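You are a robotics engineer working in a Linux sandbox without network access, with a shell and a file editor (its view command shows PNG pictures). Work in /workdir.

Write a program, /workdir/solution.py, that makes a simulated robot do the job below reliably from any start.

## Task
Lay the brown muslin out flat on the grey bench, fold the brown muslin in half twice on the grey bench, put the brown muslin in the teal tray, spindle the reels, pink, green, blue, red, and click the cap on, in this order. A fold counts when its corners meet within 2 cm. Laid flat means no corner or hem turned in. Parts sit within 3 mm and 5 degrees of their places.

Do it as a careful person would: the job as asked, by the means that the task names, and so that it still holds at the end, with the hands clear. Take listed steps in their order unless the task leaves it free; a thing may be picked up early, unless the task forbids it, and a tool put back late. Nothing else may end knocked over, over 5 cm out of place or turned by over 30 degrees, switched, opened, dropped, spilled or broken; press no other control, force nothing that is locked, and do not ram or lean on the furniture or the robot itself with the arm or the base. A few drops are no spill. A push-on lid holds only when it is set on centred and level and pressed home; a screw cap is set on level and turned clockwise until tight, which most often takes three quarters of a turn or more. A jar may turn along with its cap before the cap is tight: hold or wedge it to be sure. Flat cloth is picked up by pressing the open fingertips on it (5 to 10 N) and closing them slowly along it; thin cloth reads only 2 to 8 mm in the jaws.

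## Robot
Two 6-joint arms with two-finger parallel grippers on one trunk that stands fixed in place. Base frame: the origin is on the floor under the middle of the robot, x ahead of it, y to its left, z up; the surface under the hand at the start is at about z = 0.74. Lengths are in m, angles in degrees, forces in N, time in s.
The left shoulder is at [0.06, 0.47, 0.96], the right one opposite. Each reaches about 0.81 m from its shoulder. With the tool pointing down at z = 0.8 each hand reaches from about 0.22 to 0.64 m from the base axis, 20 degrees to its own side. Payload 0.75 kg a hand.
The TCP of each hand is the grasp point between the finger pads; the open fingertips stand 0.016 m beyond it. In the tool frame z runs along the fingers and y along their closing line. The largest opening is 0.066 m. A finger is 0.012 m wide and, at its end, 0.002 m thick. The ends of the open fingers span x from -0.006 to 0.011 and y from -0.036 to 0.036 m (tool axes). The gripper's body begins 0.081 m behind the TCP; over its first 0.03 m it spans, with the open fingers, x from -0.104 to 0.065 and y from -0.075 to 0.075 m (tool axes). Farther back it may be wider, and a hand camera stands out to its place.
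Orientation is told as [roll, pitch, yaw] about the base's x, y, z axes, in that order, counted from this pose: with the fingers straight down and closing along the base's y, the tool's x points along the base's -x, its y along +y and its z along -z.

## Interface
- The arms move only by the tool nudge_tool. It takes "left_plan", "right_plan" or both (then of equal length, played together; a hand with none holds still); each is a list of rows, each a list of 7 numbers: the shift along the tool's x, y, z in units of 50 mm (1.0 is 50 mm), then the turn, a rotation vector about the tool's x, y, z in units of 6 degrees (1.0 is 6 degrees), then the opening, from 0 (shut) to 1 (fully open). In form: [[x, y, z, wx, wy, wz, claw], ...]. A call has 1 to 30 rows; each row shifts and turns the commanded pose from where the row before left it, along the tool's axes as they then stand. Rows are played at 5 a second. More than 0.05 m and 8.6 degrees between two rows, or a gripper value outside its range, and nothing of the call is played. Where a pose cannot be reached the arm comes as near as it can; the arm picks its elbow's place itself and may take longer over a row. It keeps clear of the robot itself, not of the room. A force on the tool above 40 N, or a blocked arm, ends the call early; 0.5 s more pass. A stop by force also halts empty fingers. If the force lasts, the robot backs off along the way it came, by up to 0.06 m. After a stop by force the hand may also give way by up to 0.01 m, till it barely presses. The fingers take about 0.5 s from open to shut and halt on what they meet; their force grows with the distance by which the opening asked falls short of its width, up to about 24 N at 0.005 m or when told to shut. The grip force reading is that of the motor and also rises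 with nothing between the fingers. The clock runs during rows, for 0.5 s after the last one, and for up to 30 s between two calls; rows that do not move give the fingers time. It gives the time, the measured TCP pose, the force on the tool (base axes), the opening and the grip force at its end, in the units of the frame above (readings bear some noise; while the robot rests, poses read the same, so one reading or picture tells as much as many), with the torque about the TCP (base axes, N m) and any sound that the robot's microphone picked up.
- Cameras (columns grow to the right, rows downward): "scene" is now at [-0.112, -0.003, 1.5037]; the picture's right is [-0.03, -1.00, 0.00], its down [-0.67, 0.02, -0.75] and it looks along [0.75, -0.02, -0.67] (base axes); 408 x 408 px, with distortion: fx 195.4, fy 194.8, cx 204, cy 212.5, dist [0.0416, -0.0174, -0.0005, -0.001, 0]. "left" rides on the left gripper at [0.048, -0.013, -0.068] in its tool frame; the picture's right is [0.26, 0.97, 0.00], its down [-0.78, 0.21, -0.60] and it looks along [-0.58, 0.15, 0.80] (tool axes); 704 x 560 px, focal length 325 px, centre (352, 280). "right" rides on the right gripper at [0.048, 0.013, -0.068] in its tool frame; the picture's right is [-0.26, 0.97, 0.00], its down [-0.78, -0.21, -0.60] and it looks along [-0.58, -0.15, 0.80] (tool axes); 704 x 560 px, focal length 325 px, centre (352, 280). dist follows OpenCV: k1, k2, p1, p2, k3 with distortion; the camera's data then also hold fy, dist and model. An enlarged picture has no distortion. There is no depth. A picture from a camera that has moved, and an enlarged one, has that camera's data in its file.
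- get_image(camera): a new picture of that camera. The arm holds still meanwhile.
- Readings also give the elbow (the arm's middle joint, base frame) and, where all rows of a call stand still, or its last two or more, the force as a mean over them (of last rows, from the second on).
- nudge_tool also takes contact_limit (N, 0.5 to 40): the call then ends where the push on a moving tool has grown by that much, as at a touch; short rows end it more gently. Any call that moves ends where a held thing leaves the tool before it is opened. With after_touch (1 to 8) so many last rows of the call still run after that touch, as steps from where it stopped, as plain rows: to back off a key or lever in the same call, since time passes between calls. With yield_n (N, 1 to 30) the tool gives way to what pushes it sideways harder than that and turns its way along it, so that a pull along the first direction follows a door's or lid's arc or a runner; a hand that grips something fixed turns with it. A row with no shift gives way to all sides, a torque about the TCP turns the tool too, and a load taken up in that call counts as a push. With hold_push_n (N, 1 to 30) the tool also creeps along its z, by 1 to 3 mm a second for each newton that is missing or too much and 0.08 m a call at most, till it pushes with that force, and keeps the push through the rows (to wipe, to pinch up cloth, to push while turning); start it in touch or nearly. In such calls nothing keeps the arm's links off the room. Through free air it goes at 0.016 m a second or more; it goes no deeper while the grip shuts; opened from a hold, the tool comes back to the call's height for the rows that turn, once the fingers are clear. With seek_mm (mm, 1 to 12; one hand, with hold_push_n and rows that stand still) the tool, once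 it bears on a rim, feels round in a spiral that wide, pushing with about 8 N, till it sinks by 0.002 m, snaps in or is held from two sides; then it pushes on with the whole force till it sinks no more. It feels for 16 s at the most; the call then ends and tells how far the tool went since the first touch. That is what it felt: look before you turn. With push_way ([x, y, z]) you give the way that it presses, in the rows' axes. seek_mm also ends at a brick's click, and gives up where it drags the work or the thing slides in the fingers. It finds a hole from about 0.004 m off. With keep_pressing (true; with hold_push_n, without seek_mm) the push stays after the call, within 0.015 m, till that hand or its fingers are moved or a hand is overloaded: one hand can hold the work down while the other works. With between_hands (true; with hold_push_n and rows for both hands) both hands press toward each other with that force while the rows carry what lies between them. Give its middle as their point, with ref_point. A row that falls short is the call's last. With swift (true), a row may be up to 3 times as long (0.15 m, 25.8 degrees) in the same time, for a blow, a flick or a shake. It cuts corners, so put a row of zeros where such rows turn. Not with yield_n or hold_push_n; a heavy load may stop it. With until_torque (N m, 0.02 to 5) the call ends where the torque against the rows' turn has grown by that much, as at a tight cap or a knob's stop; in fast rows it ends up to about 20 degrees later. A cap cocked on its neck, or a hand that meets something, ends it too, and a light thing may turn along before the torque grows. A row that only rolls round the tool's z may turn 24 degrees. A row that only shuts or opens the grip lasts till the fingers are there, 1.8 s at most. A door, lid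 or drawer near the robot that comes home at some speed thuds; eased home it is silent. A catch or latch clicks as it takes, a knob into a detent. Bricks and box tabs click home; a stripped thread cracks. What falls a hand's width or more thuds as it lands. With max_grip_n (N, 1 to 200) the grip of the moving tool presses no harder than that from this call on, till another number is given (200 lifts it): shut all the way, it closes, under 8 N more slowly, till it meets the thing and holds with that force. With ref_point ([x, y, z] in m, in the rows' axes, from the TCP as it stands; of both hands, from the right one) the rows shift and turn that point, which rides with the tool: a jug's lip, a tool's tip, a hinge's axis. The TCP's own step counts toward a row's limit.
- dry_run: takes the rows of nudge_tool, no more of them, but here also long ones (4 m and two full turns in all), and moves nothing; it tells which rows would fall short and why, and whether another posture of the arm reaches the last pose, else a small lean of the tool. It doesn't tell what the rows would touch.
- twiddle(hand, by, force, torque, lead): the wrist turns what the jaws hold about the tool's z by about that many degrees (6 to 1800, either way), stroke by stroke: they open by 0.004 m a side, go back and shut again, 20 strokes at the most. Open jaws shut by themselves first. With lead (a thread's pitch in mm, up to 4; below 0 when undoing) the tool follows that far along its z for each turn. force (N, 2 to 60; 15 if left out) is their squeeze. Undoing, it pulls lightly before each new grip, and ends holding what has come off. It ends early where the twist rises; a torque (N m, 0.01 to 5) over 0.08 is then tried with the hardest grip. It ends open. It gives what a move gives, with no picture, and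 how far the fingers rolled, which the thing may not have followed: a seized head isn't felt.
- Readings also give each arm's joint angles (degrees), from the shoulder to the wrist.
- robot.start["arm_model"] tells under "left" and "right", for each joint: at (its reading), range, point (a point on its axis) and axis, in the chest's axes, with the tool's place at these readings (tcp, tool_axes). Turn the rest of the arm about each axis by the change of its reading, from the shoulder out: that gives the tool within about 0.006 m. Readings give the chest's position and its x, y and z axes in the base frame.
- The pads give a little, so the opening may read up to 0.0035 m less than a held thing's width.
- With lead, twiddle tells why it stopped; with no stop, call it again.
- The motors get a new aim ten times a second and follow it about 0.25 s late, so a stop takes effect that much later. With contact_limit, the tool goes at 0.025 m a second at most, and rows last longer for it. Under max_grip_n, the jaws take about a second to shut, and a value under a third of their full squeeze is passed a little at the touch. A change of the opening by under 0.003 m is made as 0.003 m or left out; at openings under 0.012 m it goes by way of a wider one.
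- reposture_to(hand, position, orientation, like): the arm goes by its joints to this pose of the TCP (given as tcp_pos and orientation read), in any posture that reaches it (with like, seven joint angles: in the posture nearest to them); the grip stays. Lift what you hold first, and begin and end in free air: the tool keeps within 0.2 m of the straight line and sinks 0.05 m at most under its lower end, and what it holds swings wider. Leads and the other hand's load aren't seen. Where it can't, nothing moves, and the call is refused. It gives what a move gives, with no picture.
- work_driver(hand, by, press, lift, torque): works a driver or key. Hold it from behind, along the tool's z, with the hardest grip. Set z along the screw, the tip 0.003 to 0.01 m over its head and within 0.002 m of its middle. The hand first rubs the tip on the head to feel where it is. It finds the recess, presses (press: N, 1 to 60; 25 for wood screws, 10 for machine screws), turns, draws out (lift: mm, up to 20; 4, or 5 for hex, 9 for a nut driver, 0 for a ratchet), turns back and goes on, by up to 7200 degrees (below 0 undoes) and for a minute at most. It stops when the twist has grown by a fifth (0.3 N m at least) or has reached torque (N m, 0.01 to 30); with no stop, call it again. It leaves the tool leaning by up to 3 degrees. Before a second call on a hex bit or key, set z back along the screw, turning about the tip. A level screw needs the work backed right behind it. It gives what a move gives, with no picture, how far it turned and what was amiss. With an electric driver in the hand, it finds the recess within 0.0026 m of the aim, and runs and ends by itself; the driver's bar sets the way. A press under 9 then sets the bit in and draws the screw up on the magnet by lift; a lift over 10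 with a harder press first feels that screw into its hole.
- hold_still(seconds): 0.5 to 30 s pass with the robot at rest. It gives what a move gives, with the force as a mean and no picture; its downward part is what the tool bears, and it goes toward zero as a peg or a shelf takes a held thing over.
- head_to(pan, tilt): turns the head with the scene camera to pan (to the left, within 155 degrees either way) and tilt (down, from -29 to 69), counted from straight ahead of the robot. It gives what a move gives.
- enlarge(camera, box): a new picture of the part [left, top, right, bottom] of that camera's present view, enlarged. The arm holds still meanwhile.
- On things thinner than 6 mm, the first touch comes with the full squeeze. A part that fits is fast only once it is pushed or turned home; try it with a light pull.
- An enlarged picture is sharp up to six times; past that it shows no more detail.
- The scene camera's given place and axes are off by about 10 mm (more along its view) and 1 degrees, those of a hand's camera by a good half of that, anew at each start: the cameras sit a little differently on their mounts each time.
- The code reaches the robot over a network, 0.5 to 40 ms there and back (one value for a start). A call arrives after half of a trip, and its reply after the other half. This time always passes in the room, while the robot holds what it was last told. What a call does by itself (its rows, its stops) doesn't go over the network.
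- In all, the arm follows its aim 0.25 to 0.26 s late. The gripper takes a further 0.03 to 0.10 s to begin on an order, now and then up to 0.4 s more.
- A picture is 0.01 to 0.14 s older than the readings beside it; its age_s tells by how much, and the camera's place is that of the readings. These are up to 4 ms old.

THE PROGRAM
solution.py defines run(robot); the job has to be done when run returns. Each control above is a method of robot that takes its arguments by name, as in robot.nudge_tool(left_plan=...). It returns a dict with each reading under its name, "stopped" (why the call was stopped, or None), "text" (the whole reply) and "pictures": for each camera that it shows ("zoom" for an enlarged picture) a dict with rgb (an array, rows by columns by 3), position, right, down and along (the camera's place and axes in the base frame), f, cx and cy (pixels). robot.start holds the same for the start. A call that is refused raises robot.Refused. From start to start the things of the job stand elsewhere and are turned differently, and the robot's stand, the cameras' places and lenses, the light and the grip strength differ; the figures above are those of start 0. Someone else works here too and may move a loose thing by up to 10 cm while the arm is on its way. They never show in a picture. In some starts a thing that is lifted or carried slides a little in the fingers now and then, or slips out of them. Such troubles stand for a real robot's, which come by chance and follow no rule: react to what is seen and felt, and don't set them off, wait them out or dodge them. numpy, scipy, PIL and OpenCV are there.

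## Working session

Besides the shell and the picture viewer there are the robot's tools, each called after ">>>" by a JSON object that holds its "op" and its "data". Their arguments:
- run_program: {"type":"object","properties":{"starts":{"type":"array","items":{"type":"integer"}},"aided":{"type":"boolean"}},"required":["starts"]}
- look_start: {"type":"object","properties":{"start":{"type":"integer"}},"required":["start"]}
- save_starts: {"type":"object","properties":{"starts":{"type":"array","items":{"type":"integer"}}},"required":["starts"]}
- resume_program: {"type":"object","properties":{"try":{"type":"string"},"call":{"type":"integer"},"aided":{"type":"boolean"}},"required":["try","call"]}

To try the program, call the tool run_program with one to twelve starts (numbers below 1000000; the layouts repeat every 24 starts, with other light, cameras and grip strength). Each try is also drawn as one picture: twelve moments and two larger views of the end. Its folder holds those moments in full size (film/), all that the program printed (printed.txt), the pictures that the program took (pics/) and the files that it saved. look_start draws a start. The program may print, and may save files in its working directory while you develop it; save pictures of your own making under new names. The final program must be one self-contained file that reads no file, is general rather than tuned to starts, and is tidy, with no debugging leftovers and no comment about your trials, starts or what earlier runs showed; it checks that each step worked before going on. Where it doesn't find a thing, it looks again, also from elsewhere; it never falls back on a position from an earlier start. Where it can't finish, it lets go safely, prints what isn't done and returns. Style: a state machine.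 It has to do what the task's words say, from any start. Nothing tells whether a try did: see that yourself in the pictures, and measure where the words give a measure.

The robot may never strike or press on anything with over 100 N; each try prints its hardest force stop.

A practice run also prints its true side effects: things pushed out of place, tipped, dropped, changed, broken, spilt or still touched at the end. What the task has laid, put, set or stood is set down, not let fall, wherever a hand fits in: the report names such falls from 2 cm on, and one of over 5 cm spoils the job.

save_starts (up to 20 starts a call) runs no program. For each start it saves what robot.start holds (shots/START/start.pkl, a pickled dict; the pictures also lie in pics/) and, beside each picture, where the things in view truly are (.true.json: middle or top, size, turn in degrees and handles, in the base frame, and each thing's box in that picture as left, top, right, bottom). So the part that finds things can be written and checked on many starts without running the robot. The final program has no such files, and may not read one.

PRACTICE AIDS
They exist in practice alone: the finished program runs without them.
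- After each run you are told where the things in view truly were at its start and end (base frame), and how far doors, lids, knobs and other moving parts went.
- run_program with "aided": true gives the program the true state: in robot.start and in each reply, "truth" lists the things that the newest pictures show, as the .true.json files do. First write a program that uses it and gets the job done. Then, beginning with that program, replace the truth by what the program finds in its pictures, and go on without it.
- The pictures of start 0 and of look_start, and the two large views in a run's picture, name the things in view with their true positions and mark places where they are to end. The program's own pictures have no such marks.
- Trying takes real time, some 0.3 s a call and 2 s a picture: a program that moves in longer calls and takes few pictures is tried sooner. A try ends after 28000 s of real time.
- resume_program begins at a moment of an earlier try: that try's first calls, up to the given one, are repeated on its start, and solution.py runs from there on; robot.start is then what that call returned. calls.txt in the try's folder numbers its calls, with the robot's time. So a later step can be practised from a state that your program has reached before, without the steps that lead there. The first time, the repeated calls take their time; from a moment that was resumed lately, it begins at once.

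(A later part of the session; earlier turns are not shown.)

```bash
cd /workdir && ls src dev && wc -l src/*.py && cat dev/t40.py && cat src/y_job.py
```

```text
dev:
__pycache__
base.py
c_across.py.txt
calo.py
crop.py
crop2.py
debug.py
exp
fake.py
fold.body
g_across.py.txt
g_drape.py.txt
g_drape2.py.txt
g_flip.py.txt
g_hem.py.txt
job0.py
kin.py
lib.py
mont.py
old
run0.py
run1.py
sheet.py
t1.py
t10.py
t11.py
t12.py
t13.py
t14.py
t15.py
t16.py
t17.py
t18.py
t19.py
t2.py
t20.py
t21.py
t22.py
t23.py
t24.py
t25.py
t26.py
t27.py
t28.py
t29.py
t3.py
t30.py
t31.py
t32.py
t33.py
t34.py
t35.py
t36.py
t37.py
t38.py
t39.py
t4.body
t4.py
t40.py
t41.py
t42.py
t5.body
t5.py
t6.py
t7.py
t8.py
t9.py
t_cal.py

src:
a_geometry.py
b_rig.py
c_vision.py
d_calibration.py
e_handling.py
g_muslin.py
y_job.py
z_run.py
  314 src/a_geometry.py
  143 src/b_rig.py
  335 src/c_vision.py
  250 src/d_calibration.py
   73 src/e_handling.py
  480 src/g_muslin.py
  146 src/y_job.py
    6 src/z_run.py
 1747 total
def STOP(job,t): return t>330 or job.state=='fold_twice'


# ---------------------------------------------------------------- the job

class Job:
    """The state machine. Each state does or checks one step, and names the state that follows."""

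    # State: how often it may be entered, the state that follows trouble in it, and the first step that is not done in it.
    STATES = {"survey": (3, "survey", 0), "move_tray_aside": (50, "move_tray_aside", 0), "spread": (30, "spread", 0),
              "fold_once": (8, "spread", 1), "fold_twice": (8, "spread", 1), "fetch_tray": (16, "fetch_tray", 2),
              "stow": (8, "check_tray", 2), "check_tray": (12, "check_tray", 2), "move_tray_back": (6, "move_tray_back", 3)}
    STEPS = ("laying the muslin flat", "folding it twice", "putting it in the tray", "putting the tray back",
             "spindling the reels", "clicking the cap on")

    def __init__(self, robot):
        self.rig = Rig(robot)
        self.state, self.visits = "survey", dict.fromkeys(self.STATES, 0)
        self.muslin = self.tray = self.tray_home = None
        self.trouble, self.taken_off = None, False

    def step(self):
        state = self.state
        most, fallback, _ = self.STATES[state]
        self.visits[state] += 1
        if self.visits[state] > most:
            self.give_up()
            return
        try:
            self.state = getattr(self, state)()
        except Trouble as trouble:
            log('TROUBLE', state, trouble)  #D
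            self.state, self.trouble = fallback, trouble
            self.let_go()

    def let_go(self):
        """Set down what the hands hold and take them away, as far as that can be done."""
        for action in ([self.muslin.put_down] if self.muslin else []) + [lambda: withdraw(self.rig)]:
            with contextlib.suppress(Trouble):
                action()

    def give_up(self):
        self.let_go()
        print(f"Gave up in '{self.state}' ({self.trouble}). Not done:", "; ".join(self.STEPS[self.STATES[self.state][2]:]))
        self.state = "done"

    # -- getting ready

    def survey(self):
        rig = self.rig
        rig.call("head_to", pan=0, tilt=48)
        rig.move(PARKED, opening={h: FULL_OPENING for h in HANDS})
        rig.scene = View(rig.call("get_image", camera="scene")["pictures"]["scene"])
        survey = Survey(rig)
        survey.take_pictures()
        agreement = survey.solve()
        log(agreement, survey.board, survey.tray, survey.bench)  #D
        rig.scene = rig.scene.moved(rig.scene.place + rig.scene_error[:3], turn(rig.scene_error[3:]) @ rig.scene.axes)
        self.board, self.holes = survey.board, survey.holes
        rig.board = survey.board  #D
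        front, right = survey.bench[0], survey.board[1] + 0.17
        self.spindle = guess_spindle(survey.shots[1]["view"], survey.board)
        posts = [(*self.spindle, 0.008, BOARD_Z + SPINDLE_HEIGHT), (*self.spindle, SPINDLE_FOOT_RADIUS, BOARD_Z + 0.013)]
        posts += [(*hole[:2], REEL_RADIUS[name] + 0.003, BOARD_Z + 0.029) for name, hole in survey.holes.items()]
        self.muslin = Muslin(rig, front, right, posts)
        return "move_tray_aside"

    def tray_is_at(self, place):
        zone = at_height([[0.2, -0.1], [0.2, 0.75], [0.75, 0.2]], BENCH_Z)
        self.tray = find_tray(self.rig.scene_view(zone))
        log('  tray', f3(self.tray), 'true', f3(gauge(self, TRUTH['teal tray']['centre'])) if TRUTH else '')  #D
        return norm((self.tray - place)[:2]) < 0.012 and abs(self.tray[2] - place[2]) < 6

    def move_tray_aside(self):
        """The tray stands where the muslin is to lie, so it is slid out of the way for a while."""
        aside = np.array([self.muslin.front + 0.135, self.muslin.right + 0.67, 0.0])
        if self.tray_is_at(aside):
            return "spread"
        tray, rest, sheet = self.tray, aside[1] - self.tray[1], self.muslin.see()
        if np.abs((sheet.edge - tray[:2]) @ turn(UP * np.radians(tray[2]))[:2, :2]).max(1).min() < TRAY_SIZE / 2 + 0.006 \
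                and not self.taken_off:
            self.muslin.take_off(sheet, tray)
            self.taken_off = True
            return "move_tray_aside"
        self.taken_off = False
        slide_tray(self.rig, tray, [np.array([aside[0], tray[1] + share * rest, turned * tray[2]])
                                    for share, turned in ((0.12, 0.5), (0.33, 0.0), (1.0, 0.0))])
        self.tray_home = tray if self.tray_home is None else self.tray_home
        return "move_tray_aside"

    # -- the muslin

    def spread(self):
        sheet = self.muslin.see()
        if self.muslin.lies_ready(sheet):
            return "fold_once"
        self.trouble = "the muslin does not lie flat"
        self.muslin.open_further(sheet)
        return "move_tray_aside"

    def fold_once(self):
        sheet = self.muslin.see()
        if not self.muslin.lies_ready(sheet):
            raise Trouble("the muslin no longer lies flat")
        self.muslin.fold_once(sheet)
        return "fold_twice"

    def fold_twice(self):
        sheet = self.muslin.see()
        if not self.muslin.is_folded(sheet, 1):
            raise Trouble("the corners of the first fold do not meet")
        self.muslin.fold_twice(sheet)
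        return "fetch_tray"

    def fetch_tray(self):
        """Both hands reach the tray only close beside the folded muslin."""
        sheet = self.muslin.see()
        if not self.muslin.is_folded(sheet, 2):
            self.trouble = "the corners of the second fold do not meet"
            return "move_tray_aside"
        beside = np.array([TRAY_WITHIN_REACH, sheet.edge[:, 1].max() + TRAY_SIZE / 2 + 0.01, 0.0])
        if self.tray_is_at(beside):
            return "stow"
        slide_tray(self.rig, self.tray, [beside])
        return "fetch_tray"

    def stow(self):
        self.muslin.lay_in_tray(self.muslin.see(), self.tray)
        return "check_tray"

    def check_tray(self):
        self.tray_is_at(self.tray)
        try:
            sheet = self.muslin.see_in_tray(self.tray)
        except Trouble:
            return "fetch_tray"
        if self.muslin.is_folded(sheet, 2):
            return "move_tray_back"
        self.trouble = "the muslin does not lie folded in the tray"
        return "move_tray_aside"

    def move_tray_back(self):
        if self.tray_is_at(self.tray_home):
            log('home', f3(tcorners(self.rig)) if TRUTH else '')  #D
            return "done"
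        slide_tray(self.rig, self.tray, [self.tray_home])
        return "move_tray_back"
```

```bash
cd /workdir && cat src/g_muslin.py
```

```text
# ---------------------------------------------------------------- the muslin

# A grip takes the cloth at a spot near its target; inward is set where the target is a point of a straight edge.
Grip = namedtuple("Grip", "target spot axes opening inward")

PINCH_OPENING, PINCH_PRESS = 0.042, 6.0
EDGE_INSET = 0.012      # a grip at an edge lies that far inside it
FLAP = 0.06             # a pinch leaves a kink, so it keeps that far from the corners
CLOSE_SPAN = 0.152      # between the fingertips, when they hold the second crease
CLOSE_LEAN = 24.0       # the right hand then leans that far, to leave room for the left
FOUR_LAYERS = 0.002     # the least that they read in the jaws
# Distance still to go and height of a hand that lays a hanging cloth out behind it, in cloth lengths.
LAY_ROUTE = ((1.15, 1.06), (1.15, 0.92), (0.8, 0.85), (0.57, 0.64), (0.36, 0.43), (0.18, 0.22), (0.06, 0.1), (0.0, 0.055))
# Distance from the bench's front edge, height and tilt of hands that lay the cloth out toward that edge, its flap beyond it.
FLAT_ROUTE = ((0.32, 0.31, 0), (0.32, 0.27, 0), (0.21, 0.25, 0), (0.14, 0.19, -5), (0.07, 0.125, -15), (0.01, 0.08, -25),
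              (-0.025, 0.055, -30), (-0.025, 0.018, -30))
# Distance from the bench's front edge and height of hands that hang the cloth before that edge and draw it up over it.
OPEN_DRAPE = ((0.07, 0.33), (0.02, 0.35), (-0.05, 0.35)), ((-0.05, 0.2), (0.05, 0.18), (0.14, 0.135), (0.24, 0.07), (0.3, 0.03), (0.325, 0.014))
FOLDED_DRAPE = ((0.07, 0.21), (-0.04, 0.21), (-0.04, 0.1)), ((0.03, 0.085), (0.1, 0.05), (0.155, 0.025), (0.175, 0.01))
# The same for the twice folded cloth, at the bench's edge and at the tray's wall, with the tilt of the right hand.
SQUARE_DRAPE = ((-0.035, 0.2, 0), (-0.035, 0.1, 0)), ((0.03, 0.088, 0), (0.1, 0.05, -12), (0.15, 0.025, -25), (0.172, 0.011, -25))
TRAY_DRAPE = ((-0.035, 0.23, 0), (-0.035, 0.13, 0)), ((0.03, 0.118, 0), (0.1, 0.08, 0), (0.16, 0.043, 0), (0.19, 0.016, 0))


def bench_pose(spot, axes, rise=0.0):
    """The pose with the fingertips that far above the spot."""
    return tip_pose(at_height(spot, BENCH_Z + 0.002 + rise + FINGERTIP_HALF_WIDTH * abs(axes[2, 0])), axes)


def tilted(axes, degrees):
    """The axes turned so that the fingers point that much farther ahead of the robot."""
    return turn([0.0, -np.radians(degrees), 0.0]) @ axes


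def hover_pose(grip):
    """The pose from which the hand's camera sees the spot of the grip."""
    return bench_pose(grip.spot - 0.04 * grip.axes[:2, 2], grip.axes, 0.05)


class Muslin:
    """Spreading, folding and carrying the muslin on the free part of the bench."""

    def __init__(self, rig, front, right, posts):
        self.rig, self.front, self.right, self.posts = rig, front, right, posts
        self.place = np.array([front + 0.032, max(right + 0.02, -0.04)])    # of the near right corner, laid flat
        self.near = np.array([front + 0.2, right + 0.15])
        self.laid_by_hem = False
        self.chance = np.random.default_rng(0)

    # -- looking

    def see(self):
        zone = at_height(rectangle((self.front + 0.21, self.right + 0.2), (0.46, 0.6), 0.0), BENCH_Z)
        sheet = Sheet(self.rig.scene_view(zone), Chart((self.front - 0.002, -0.45), (0.95, 0.7), 0.0015), self.near, 0.004)
        self.near = sheet.middle
        snap(self.rig, sheet)  #D
        return sheet

    def see_close(self, hand, spot, radius=0.075):
        low = np.maximum(spot - radius, [self.front, -np.inf])
        view = self.rig.look(hand)
        save(f'h{self.rig.ncall:03d}', view)  #D
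        return Sheet(view, Chart(low, spot + radius, radius / 110), spot, 0.0006)

    @staticmethod
    def is_flat(sheet):
        tips = sheet.corners()
        sides = [norm(a.corner - b.corner) for a, b in zip(tips, tips[1:] + tips[:1])]
        return all(map(is_square, tips)) and min(sides) > CLOTH_SIDE - 0.017 and sheet.share > 0.94

    def see_in_tray(self, tray):
        corners = rectangle(tray[:2], np.full(2, TRAY_SIZE - 0.008), tray[2])
        view = self.rig.scene_view(at_height(corners, BENCH_Z), 0.02)
        sheet = Sheet(view, Chart(corners.min(0), corners.max(0), 0.001), tray, 0.004, TRAY_FLOOR)
        snap(self.rig, sheet)  #D
        return sheet

    @staticmethod
    def is_folded(sheet, times):
        """Whether the outline is that of the cloth folded so many times, edge on edge, with its crease across the bench."""
        tips = sheet.corners()
        over = np.array([norm(a.corner - b.corner) for a, b in zip(tips, tips[1:] + tips[:1])]) - np.tile(
            [CLOTH_SIDE / 2, CLOTH_SIDE / times], 2)
        log('   folded', times, f3(over * 1000, 0), f3(sheet.share * 2 ** times, 2))  #D
        return (all(abs(tip.angle - 90) < 22 and tip.blunt < 0.014 for tip in tips) and -0.016 < over.min()
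                and over.max() < 0.013 and sheet.share * 2 ** times < 1.12)

    def lies_ready(self, sheet):
        """Whether the cloth lies flat, and where both hands can fold it."""
        return self.is_flat(sheet) and all(self.side_grips(sheet).values())

    # -- taking hold

    def fits(self, hand, spot, axes, opening):
        fingers = spot + np.outer((1, -1), opening / 2 * axes[:2, 1])
        return (fingers[:, 0].min() > self.front + 0.002 and fingers[:, 1].min() > self.right - 0.065
                and clearance(hand, bench_pose(spot, axes), opening, self.posts) > 0.006)

    def plan_grip(self, hand, sheet, target, yaw=None):
        """The cost of the best way for that hand to pinch the cloth at the target, and that grip; or None."""
        arm, options = self.rig.arms[hand], []
        wanted = arm.heading_to(target) if yaw is None else yaw
        for turned in range(-60, 61, 15):
            spot = sheet.pinch_spot(target, wanted + turned, PINCH_OPENING)
            axes = None if spot is None else arm.level_grip(at_height(spot, BENCH_Z), wanted + turned)
            if axes is not None and self.fits(hand, spot, axes, PINCH_OPENING):
                options.append((abs(turned) / (100 if yaw is None else 30) + 100 * norm(spot - target) + (lean_of(axes) / 25) ** 2,
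                                Grip(target, spot, axes, PINCH_OPENING, None)))
        return min(options, key=lambda option: option[0], default=None)

    def edge_grip(self, hand, point, inward, yaw):
        """The grip just inside that point of an edge, or None."""
        spot = point + EDGE_INSET * inward
        axes = self.rig.arms[hand].level_grip(at_height(spot, BENCH_Z), yaw)
        if axes is None or not self.fits(hand, spot, axes, PINCH_OPENING):
            return None
        return Grip(point, spot, axes, PINCH_OPENING, inward)

    def side_grips(self, sheet, along=None):
        """The grips on the left and the right hem, that far from the near corners or else in the middle."""
        near_right, far_right, far_left, near_left = sheet.corners()
        if along is None:
            points = {"left": (near_left.corner + far_left.corner) / 2, "right": (near_right.corner + far_right.corner) / 2}
        else:
            points = {"left": sheet.beside(near_left.index, -along), "right": sheet.beside(near_right.index, along)}
        return {h: self.edge_grip(h, points[h], inward, heading(inward))
                for h in HANDS for inward in [unit(points[OTHER[h]] - points[h])]}

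    def hover(self, grips):
        travel(self.rig, {h: hover_pose(g) for h, g in grips.items()}, 0.86, opening={h: FULL_OPENING for h in grips}, step=0.045)

    def aim(self, hand, grip):
        """The grip as the hand's own camera sees it from just above."""
        sheet = self.see_close(hand, grip.spot)
        if grip.inward is not None:
            shift = sheet.edge_shift(grip.target, grip.inward, 0.0, 0.024)
            return grip._replace(target=grip.target + shift, spot=grip.spot + shift)
        spot = sheet.pinch_spot(grip.spot, yaw_of(grip.axes), grip.opening)
        if spot is None or norm(spot - grip.spot) > 0.035 or not self.fits(hand, spot, grip.axes, grip.opening):
            raise Trouble("the muslin is not where it was seen")
        return grip._replace(spot=spot)

    def holds(self, hand):
        return self.rig.jaws[hand] == 0 and self.rig.opening(hand) > 0.0005

    def take(self, hand, grip):
        """From just above, press the open fingertips down and shut them slowly; gives the grip as it was made."""
        rig = self.rig
        for _ in range(3):
            grip = self.aim(hand, grip)
            opening, press = grip.opening, PINCH_PRESS
            down = bench_pose(grip.spot, grip.axes)
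            rig.move({hand: bench_pose(grip.spot, grip.axes, 0.015)}, within=0.002, opening={hand: opening})
            if norm(rig.pose(hand)[0] - down[0]) > 0.025:
                raise Trouble("a hand did not get down to the muslin")
            rig.follow({hand: [down, rig.arms[hand].pressing_pose(*down, -0.7 * press * UP)]}, step=0.008, pressing=True)
            rig.set_jaws({hand: opening}, rows=2, **pushing_down(rig, hand, press))
            log('  pressed', f3(grip.spot), 'yaw', round(yaw_of(grip.axes)), st(rig, hand))  #D
            for _ in range(4):
                if not rig.set_jaws({hand: 0.0}, rows=1 + int(rig.jaws[hand] / 0.007), **pushing_down(rig, hand, press)):
                    break
                rig.jaws[hand], rig.aim[hand] = rig.opening(hand), read_pose(rig.reading, hand)
            rig.follow({hand: [down, bench_pose(grip.spot, grip.axes, 0.015)]}, step=0.012)
            log('  shut', st(rig, hand)); save(f'g{rig.ncall:03d}', rig.look(hand))  #D
            if self.holds(hand):
                return grip
            rig.move({hand: hover_pose(grip)}, opening={hand: FULL_OPENING})
        raise Trouble("the fingers did not catch the muslin")

    # -- carrying

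    def carry(self, routes, step=0.03, within=None):
        """Take the cloth through waypoints (tip, axes), the hands leaning as far as their arms need."""
        rig = self.rig
        poses = {h: [reachable_pose(rig, h, tip, axes) for tip, axes in route] for h, route in routes.items()}
        stopped = rig.follow(poses, step=step) or rig.correct({h: route[-1] for h, route in poses.items()}, within)
        if stopped or not all(self.holds(hand) for hand in routes):
            raise Trouble("the muslin slipped out of the fingers")

    def glide(self, goals, step=0.035):
        """Carry the cloth straight to each hand's (tip, axes)."""
        rig, routes = self.rig, {}
        shares = np.linspace(0, 1, 2 + int(max(norm(tip - rig.tip(h)) for h, (tip, _) in goals.items()) / 0.07))[1:]
        for hand, (tip, axes) in goals.items():
            here, now, last = rig.tip(hand), rig.pose(hand)[1], reachable_pose(rig, hand, tip, axes)[1]
            routes[hand] = [(here + t * (tip - here), now @ turn(t * rotvec_of(now.T @ last))) for t in shares]
        self.carry(routes, step)

    def stretch(self, most):
        """Move the hands apart until the cloth holds them back; tells how far apart they keep it taut."""
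        rig, gain = self.rig, 0.016
        while True:
            apart = rig.tip("left") - rig.tip("right")
            if norm(apart) > most - 0.008:
                return min(norm(apart), most)
            self.carry({h: [(rig.tip(h) + SIDE[h] * 0.008 * unit(apart), rig.pose(h)[1])] for h in HANDS})
            gain, last = norm(rig.tip("left") - rig.tip("right")) - norm(apart), gain
            log('   stretch', f3(norm(apart) + gain), f3(gain), f3(rig.force('right')[1] - rig.force('left')[1], 1))  #D
            if gain + last < 0.02:
                return norm(apart) - 0.004

    def let_go(self, hands, opening=0.04, rows=2):
        """Open the hands where they are and lift them off."""
        rig = self.rig
        rig.set_jaws({h: opening for h in hands}, rows)
        rig.follow({h: [reachable_pose(rig, h, rig.tip(h) + 0.05 * UP, rig.pose(h)[1])] for h in hands}, step=0.02)

    def release(self, hands, opening=0.04, rows=2):
        self.let_go(hands, opening, rows)
        park(self.rig, hands)

    def put_down(self):
        """Lower whatever the hands still hold of the cloth onto the free part of the bench, and let go."""
        rig = self.rig
        holding = [h for h in HANDS if self.holds(h)]
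        if holding:
            inward = np.mean([np.clip(rig.tip(h)[:2], self.place + 0.08, self.place + (0.16, 0.2)) - rig.tip(h)[:2]
                              for h in holding], 0) * (len(holding) == 1 or np.array([1, 0]))
            rig.follow({h: [reachable_pose(rig, h, at_height(rig.tip(h)[:2] + inward, z), pointing(yaw_of(rig.pose(h)[1])))
                            for z in (rig.tip(h)[2], BENCH_Z + 0.04)] for h in holding})
            self.release(holding)

    # -- spreading

    def open_further(self, sheet):
        """One step toward flat: lay the cloth flat if its near hem lies open, lay it out by any hem that shows, or open it up."""
        near_right, _, _, near_left = sheet.corners()
        hem = near_left.corner - near_right.corner
        by_hem, self.laid_by_hem = self.laid_by_hem, False
        if (sheet.share > 0.6 and norm(hem) > CLOTH_SIDE - 0.02 and abs(heading(hem) - 90) < 30
                and max(corner_doubt(near_left), corner_doubt(near_right)) < 2.5 and all(self.side_grips(sheet, FLAP).values())):
            self.lay_flat(self.side_grips(sheet, FLAP))
            return
        grips = self.plan_hem(sheet) if sheet.share > (0.6 if by_hem else 0.3) else None
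        if grips:
            self.lay_by_hem(sheet, grips)
            self.laid_by_hem = True
        else:
            self.open_crosswise(sheet)

    def take_anywhere(self, sheet):
        """Pinch the cloth well inside its outline; tells with which hand."""
        target = sheet.chart.to_bench(np.unravel_index(sheet.depth.argmax(), sheet.depth.shape)[::-1])
        choices = [(plan[0] + self.chance.random(), hand, plan[1]) for hand in HANDS for pull in (0.0, 0.04, 0.08)
                   for plan in [self.plan_grip(hand, sheet, target + pull * unit(self.rig.arms[hand].shoulder[:2] - target))] if plan]
        if not choices:
            raise Trouble("no part of the muslin is within reach")
        _, hand, grip = min(choices, key=lambda choice: choice[0] + 40 * norm(choice[2].spot - target))
        self.hover({hand: grip})
        self.take(hand, grip)
        return hand

    def pass_on(self, hand):
        """Hang the cloth from one hand and trail it out, so that a corner comes last; the other hand takes it beside that."""
        rig, other = self.rig, OTHER[hand]
        first, last = ((self.front + 0.08, 0.21), (self.front + 0.2, self.right + 0.02)) if hand == "right" else (
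            (self.front + 0.1, self.right + 0.05), (self.front + 0.2, self.right + 0.42))
        first, last = np.array(first), np.array(last)
        axes = pointing(rig.arms[hand].heading_to((first + last) / 2))
        route = [(at_height(first + t * (last - first), BENCH_Z + up), axes)
                 for t, up in ((0, 0.46), (0.15, 0.42), (0.4, 0.33), (0.65, 0.24), (0.85, 0.17), (1, 0.11))]
        self.glide({hand: (at_height((rig.tip(hand)[:2] + self.near) / 2, BENCH_Z + 0.22), axes)})
        self.glide({hand: route[0]})
        self.carry({hand: route[1:]}, step=0.025)
        sheet = self.see()
        end = sheet.tip_toward(heading(first - last)).index
        plans = [plan for way in (1, -1) for plan in [self.plan_grip(other, sheet, sheet.beside(end, way * FLAP))] if plan]
        if not plans:
            raise Trouble("the trailing end of the muslin is out of reach")
        grip = min(plans, key=lambda plan: plan[0])[1]
        self.hover({other: grip})
        self.take(other, grip)

    def open_crosswise(self, sheet):
        """Pass the cloth from hand to hand until they hold it beside opposite corners, and lay it out between them."""
        rig, hand = self.rig, self.take_anywhere(sheet)
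        self.pass_on(hand)
        self.glide({hand: (at_height(rig.tip(hand), BENCH_Z + 0.025), rig.pose(hand)[1])})
        self.release([hand])
        self.pass_on(OTHER[hand])
        apart = np.clip(norm(rig.tip("left") - rig.tip("right")) - 0.02, 0.22, 0.38)
        axes = {h: pointing(-SIDE[h] * 20) for h in HANDS}
        self.glide({h: (np.array([self.front + 0.08, self.right + 0.22 + SIDE[h] * apart / 2, BENCH_Z + 0.3]), axes[h])
                    for h in HANDS})
        apart = self.stretch(0.43)
        routes = {h: [(np.array([self.front + 0.29 - 0.24 * back, self.right + 0.03 + apart * (h == "left"), BENCH_Z + 0.24 * up]),
                       axes[h]) for back, up in LAY_ROUTE] for h in HANDS}
        self.glide({h: route[0] for h, route in routes.items()})
        self.carry({h: route[1:] for h, route in routes.items()}, step=0.022)
        self.release(HANDS)

    def plan_hem(self, sheet):
        """Both hands' grips beside the part of the outline that looks most like a hem, or None."""
        choices = []
        for a, b in itertools.permutations(sheet.tips(), 2):
            length, inward = norm(b.point - a.point), perp(unit(b.point - a.point))
            bow = np.abs((sheet.arc(a.index, b.index) - a.point) @ inward).max()
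            rest = sheet.arc(b.index, a.index)
            rest = rest[(rest - a.point) @ inward > FLAP - 0.005]
            if not (0.24 < length < 0.365 and bow < 0.04 and len(rest)):
                continue
            right, left = sorted((rest[0], rest[-1]), key=lambda point: point[1])
            plans = {hand: self.plan_grip(hand, sheet, point, heading(left - right) - 90)
                     for hand, point in (("left", left), ("right", right))}
            log('  hem', f3(a.point), f3(b.point), [p and f3(p[0], 1) for p in plans.values()])  #D
            if all(plans.values()) and hands_apart({h: hover_pose(grip) for h, (_, grip) in plans.items()}) > 0.03:
                doubt = abs(length - 0.338) / 0.03 + bow / 0.012 + corner_doubt(a) + corner_doubt(b) - 2 * inward[0]
                choices.append((doubt + sum(cost for cost, _ in plans.values()) / 4 + self.chance.random(),
                                {h: grip for h, (_, grip) in plans.items()}))
        return min(choices, key=lambda choice: choice[0])[1] if choices else None

    def take_both(self, grips):
        if not all(grips.values()):
            raise Trouble("the muslin is out of reach")
        self.hover(grips)
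        return {hand: self.take(hand, grip) for hand, grip in grips.items()}

    def lay_by_hem(self, sheet, grips):
        """Hang the cloth from two grips beside a hem and draw it over the bench's edge, so that the opposite hem lies open."""
        grips = self.take_both(grips)
        span = grips["left"].spot - grips["right"].spot
        apart, centre, middle = norm(span) - 0.01, grips["right"].spot + span / 2, self.place[1] + CLOTH_SIDE / 2 - 0.02
        self.glide({h: (at_height(centre + SIDE[h] * apart / 2 * unit(span) + 0.4 * (sheet.middle - centre), BENCH_Z + 0.15),
                        grips[h].axes) for h in HANDS})
        self.glide({h: (np.array([self.front + 0.12, middle + SIDE[h] * apart / 2, BENCH_Z + 0.33]), pointing(0)) for h in HANDS})
        log('  lay rough', f3(apart))  #D
        self.drape(middle, self.stretch(CLOTH_SIDE - 0.03), {h: pointing(0) for h in HANDS}, OPEN_DRAPE)
        self.release(HANDS)

    def lay_flat(self, grips):
        """Lay the cloth out toward the robot, with the flap beyond the grips hanging over the edge, and draw that up."""
        rig, grips = self.rig, self.take_both(grips)
        apart, middle = norm(grips["left"].spot - grips["right"].spot) - 0.002, self.place[1] + CLOTH_SIDE / 2 - 0.015
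        self.glide({h: (at_height(grip.spot + (0.06, 0.0), BENCH_Z + 0.16), grip.axes) for h, grip in grips.items()})
        routes = {h: [(np.array([self.front + x, middle + SIDE[h] * apart / 2, BENCH_Z + up]), tilted(pointing(-SIDE[h] * 90), tilt))
                      for x, up, tilt in FLAT_ROUTE] for h in HANDS}
        log('  lay fine', f3(apart))  #D
        for _ in range(2):
            self.glide({h: route[0] for h, route in routes.items()})
            self.carry({h: route[1:] for h, route in routes.items()}, step=0.022)
            sheet = self.see()
            far = {h: sheet.tip_toward(SIDE[h] * 45) for h in HANDS}
            if all(is_square(tip) and tip.corner[0] > self.front + CLOTH_SIDE - FLAP - 0.06 for tip in far.values()):
                break
        checkpoint(JOB[0], 'overhang')  #D
        spots = {h: np.array([min(tip.corner[0], self.front + 0.26) - 0.05, middle + SIDE[h] * (CLOTH_SIDE / 2 - 0.035)])
                 for h, tip in far.items()}
        for hand, spot in spots.items():
            self.let_go([hand], 0.03)
            self.press_on(hand, spot)
        self.draw_along(spots, np.array([FLAP + 0.055, 0.0]))

    def pressing_pose(self, hand, spot):
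        axes = pointing(self.rig.arms[hand].heading_to(spot))
        pose = reachable_pose(self.rig, hand, at_height(spot, BENCH_Z + 0.002), axes)
        return self.rig.arms[hand].pressing_pose(*bench_pose(spot, pose[1]), -2.5 * UP)

    def press_on(self, hand, spot):
        rig = self.rig
        place, axes = self.pressing_pose(hand, spot)
        travel(rig, {hand: (place + 0.025 * UP, axes)}, 0.83, opening={hand: 0.008})
        rig.follow({hand: [(place, axes)]}, step=0.01, pressing=True)
        log('  press', st(rig, hand))  #D

    def draw_along(self, spots, way):
        """The fingertips that press on the cloth slide it that way."""
        rig = self.rig
        rig.follow({h: [self.pressing_pose(h, spot + t * way) for t in (0.25, 0.5, 0.75, 1.0)] for h, spot in spots.items()},
                   step=0.012, pressing=True)
        log('  drawn', *[st(rig, h) for h in spots])  #D
        rig.follow({h: [(rig.aimed_pose(h)[0] + 0.05 * UP, rig.aimed_pose(h)[1])] for h in spots}, step=0.015)
        park(rig)

    def drape(self, middle, apart, axes, route):
        """Hang the cloth in front of the bench and draw it up over the edge, which strokes its hem out."""
        for part, step in zip(route, (0.03, 0.023)):
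            self.carry({h: [(np.array([self.front + x, middle + SIDE[h] * apart / 2, BENCH_Z + up]), axes[h]) for x, up in part]
                        for h in HANDS}, step)

    # -- folding

    def fold_once(self, sheet):
        """Lift the cloth by the middles of two hems, so that its halves hang together, and lay them down."""
        grips = self.take_both(self.side_grips(sheet))
        checkpoint(JOB[0], 'gripped')  #D
        self.carry({h: [(at_height(grip.spot, BENCH_Z + up), grip.axes) for up in (0.08, 0.2)] for h, grip in grips.items()}, 0.025)
        peek(self.rig, 'lifted')  #D
        apart = norm(grips["left"].spot - grips["right"].spot) - 0.002
        self.drape(self.right + 0.16, apart, {h: pointing(-SIDE[h] * 90) for h in HANDS}, FOLDED_DRAPE)
        self.release(HANDS, 0.03, rows=4)
        peek(self.rig, 'once')  #D

    def fold_twice(self, sheet):
        """Lift the strip by the middles of its long edges, turn it in the air and lay it down as a square."""
        near_right, far_right, far_left, near_left = (tip.corner for tip in sheet.corners())
        crease, hems = (far_left + far_right) / 2, (near_left + near_right) / 2
        along = unit(crease - hems)
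        left = self.edge_grip("left", crease, -along, heading(along))
        if left is None:
            raise Trouble("the muslin is out of reach")
        right = self.close_grip("right", hems, 0.016 * along, heading(along), PINCH_OPENING)
        self.hover({"left": left, "right": right})
        left = self.take("left", left)
        self.carry({"left": [(at_height(left.spot, BENCH_Z + 0.062), left.axes)]}, 0.012)
        self.take_ridge("right", right, self.see_close("right", right.spot).edge_shift(hems, along, 0.03, 0.06), 0.007)
        checkpoint(JOB[0], 'gripped2')  #D
        self.drape_square(((0.0, 0.11), (0.0, 0.2)), np.array([self.front, self.right + 0.088]), SQUARE_DRAPE)

    def lay_in_tray(self, sheet, tray):
        """Lift the square by the ends of its crease and lay it in the tray, which stands beside it."""
        _, far_right, far_left, _ = (tip.corner for tip in sheet.corners())
        along = unit(far_left - far_right)
        grips = {h: self.close_grip(h, corner, 0.007 * perp(along) - SIDE[h] * 0.018 * along, heading(along), 0.03)
                 for h, corner in (("left", far_left), ("right", far_right))}
        self.hover(grips)
        for hand, grip in grips.items():
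            near, inward = self.see_close(hand, grip.target), -SIDE[hand] * along
            self.take_ridge(hand, grip, near.edge_shift(grip.target + 0.025 * inward, perp(along), 0.0, 0.02)
                            + near.edge_shift(grip.target + 0.04 * perp(along), inward, 0.0, 0.02), 0.003)
            self.carry({hand: [(at_height(self.rig.tip(hand), BENCH_Z + 0.018), grip.axes)]}, 0.012)
        checkpoint(JOB[0], 'gripped3')  #D
        self.drape_square(((0.01, 0.05), (0.05, 0.13), (0.1, 0.23)), tray[:2] - (TRAY_SIZE / 2, 0.015), TRAY_DRAPE)

    def close_grip(self, hand, target, inset, yaw, opening):
        """A grip with both hands close together and turned alike."""
        axes = pointing(yaw, CLOSE_LEAN * (hand == "right"))
        return Grip(target, target + inset, reachable_pose(self.rig, hand, at_height(target + inset, BENCH_Z + 0.03), axes)[1],
                    opening, None)

    def take_ridge(self, hand, grip, shift, rise):
        """Shut the fingers round a fold that stands up, without pressing on it, which would drag the top layer."""
        rig, spot = self.rig, grip.spot + shift
        rise += grip.opening / 2 * abs(grip.axes[2, 1])
        for lower in (0.0, 0.003, 0.006):
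            rig.move({hand: bench_pose(spot, grip.axes, rise + 0.022)}, within=0.002, opening={hand: grip.opening})
            rig.move({hand: bench_pose(spot, grip.axes, rise - lower)}, within=0.0015, step=0.008)
            log('  ridge', f3(grip.spot), f3(shift), st(rig, hand))  #D
            rig.set_jaws({hand: 0.0})
            log('  shut', st(rig, hand)); save(f'g{rig.ncall:03d}', rig.look(hand))  #D
            if rig.opening(hand) >= FOUR_LAYERS:
                return
            rig.set_jaws({hand: grip.opening})
        raise Trouble("the fingers did not catch all layers")

    def drape_square(self, lift, edge, route):
        """Lift the cloth by its second crease, hang it before an edge and draw it up over that."""
        left, right = (self.rig.tip(h) for h in HANDS)
        start, yaw, apart = (left + right)[:2] / 2, heading(left - right), min(norm(left - right) - 0.002, CLOSE_SPAN)

        def carry(stations, step):
            self.carry({h: [(at_height(middle + SIDE[h] * apart / 2 * toward(way), BENCH_Z + up),
                             tilted(pointing(way, CLOSE_LEAN), tilt) if h == "right" else pointing(way))
                            for middle, up, way, tilt in stations] for h in HANDS}, step)

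        carry([(start + back * perp(toward(yaw)), up, yaw, 0) for back, up in lift], 0.023)
        peek(self.rig, 'lifted', PAIRS[1])  #D
        start, end = start + lift[-1][0] * perp(toward(yaw)), edge + (0.07, 0.0)
        carry([(start + t * (end - start), lift[-1][1], yaw + t * (90 - yaw), 0) for t in (0.25, 0.5, 0.75, 1.0)], 0.022)
        for part, step in zip(route, (0.03, 0.022)):
            carry([(edge + (x, 0.0), up, 90, tilt) for x, up, tilt in part], step)
        self.release(HANDS, 0.03, rows=4)
        peek(self.rig, 'laid', PAIRS[1])  #D

    def take_off(self, sheet, tray):
        """Lift the cloth off the tray and heap it on the free part of the bench."""
        rig, posts = self.rig, self.posts
        self.posts = posts + [(*point, 0.006, BENCH_Z + TRAY_HEIGHT) for point in
                              polygon_edges(rectangle(tray[:2], np.full(2, TRAY_SIZE - 0.005), tray[2]), 0.0, 22, 0.0)[0][:, :2]]
        try:
            hand = self.take_anywhere(sheet)
        finally:
            self.posts = posts
        heap = np.array([self.front + 0.14, self.right + 0.08])
        axes = pointing(rig.arms[hand].heading_to(heap))
        self.glide({hand: (at_height(rig.tip(hand), BENCH_Z + 0.3), axes)})
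        self.glide({hand: (at_height(heap, BENCH_Z + 0.42), axes)})
        self.carry({hand: [(at_height(heap, BENCH_Z + up), axes) for up in (0.2, 0.04)]})
        self.release([hand])
```

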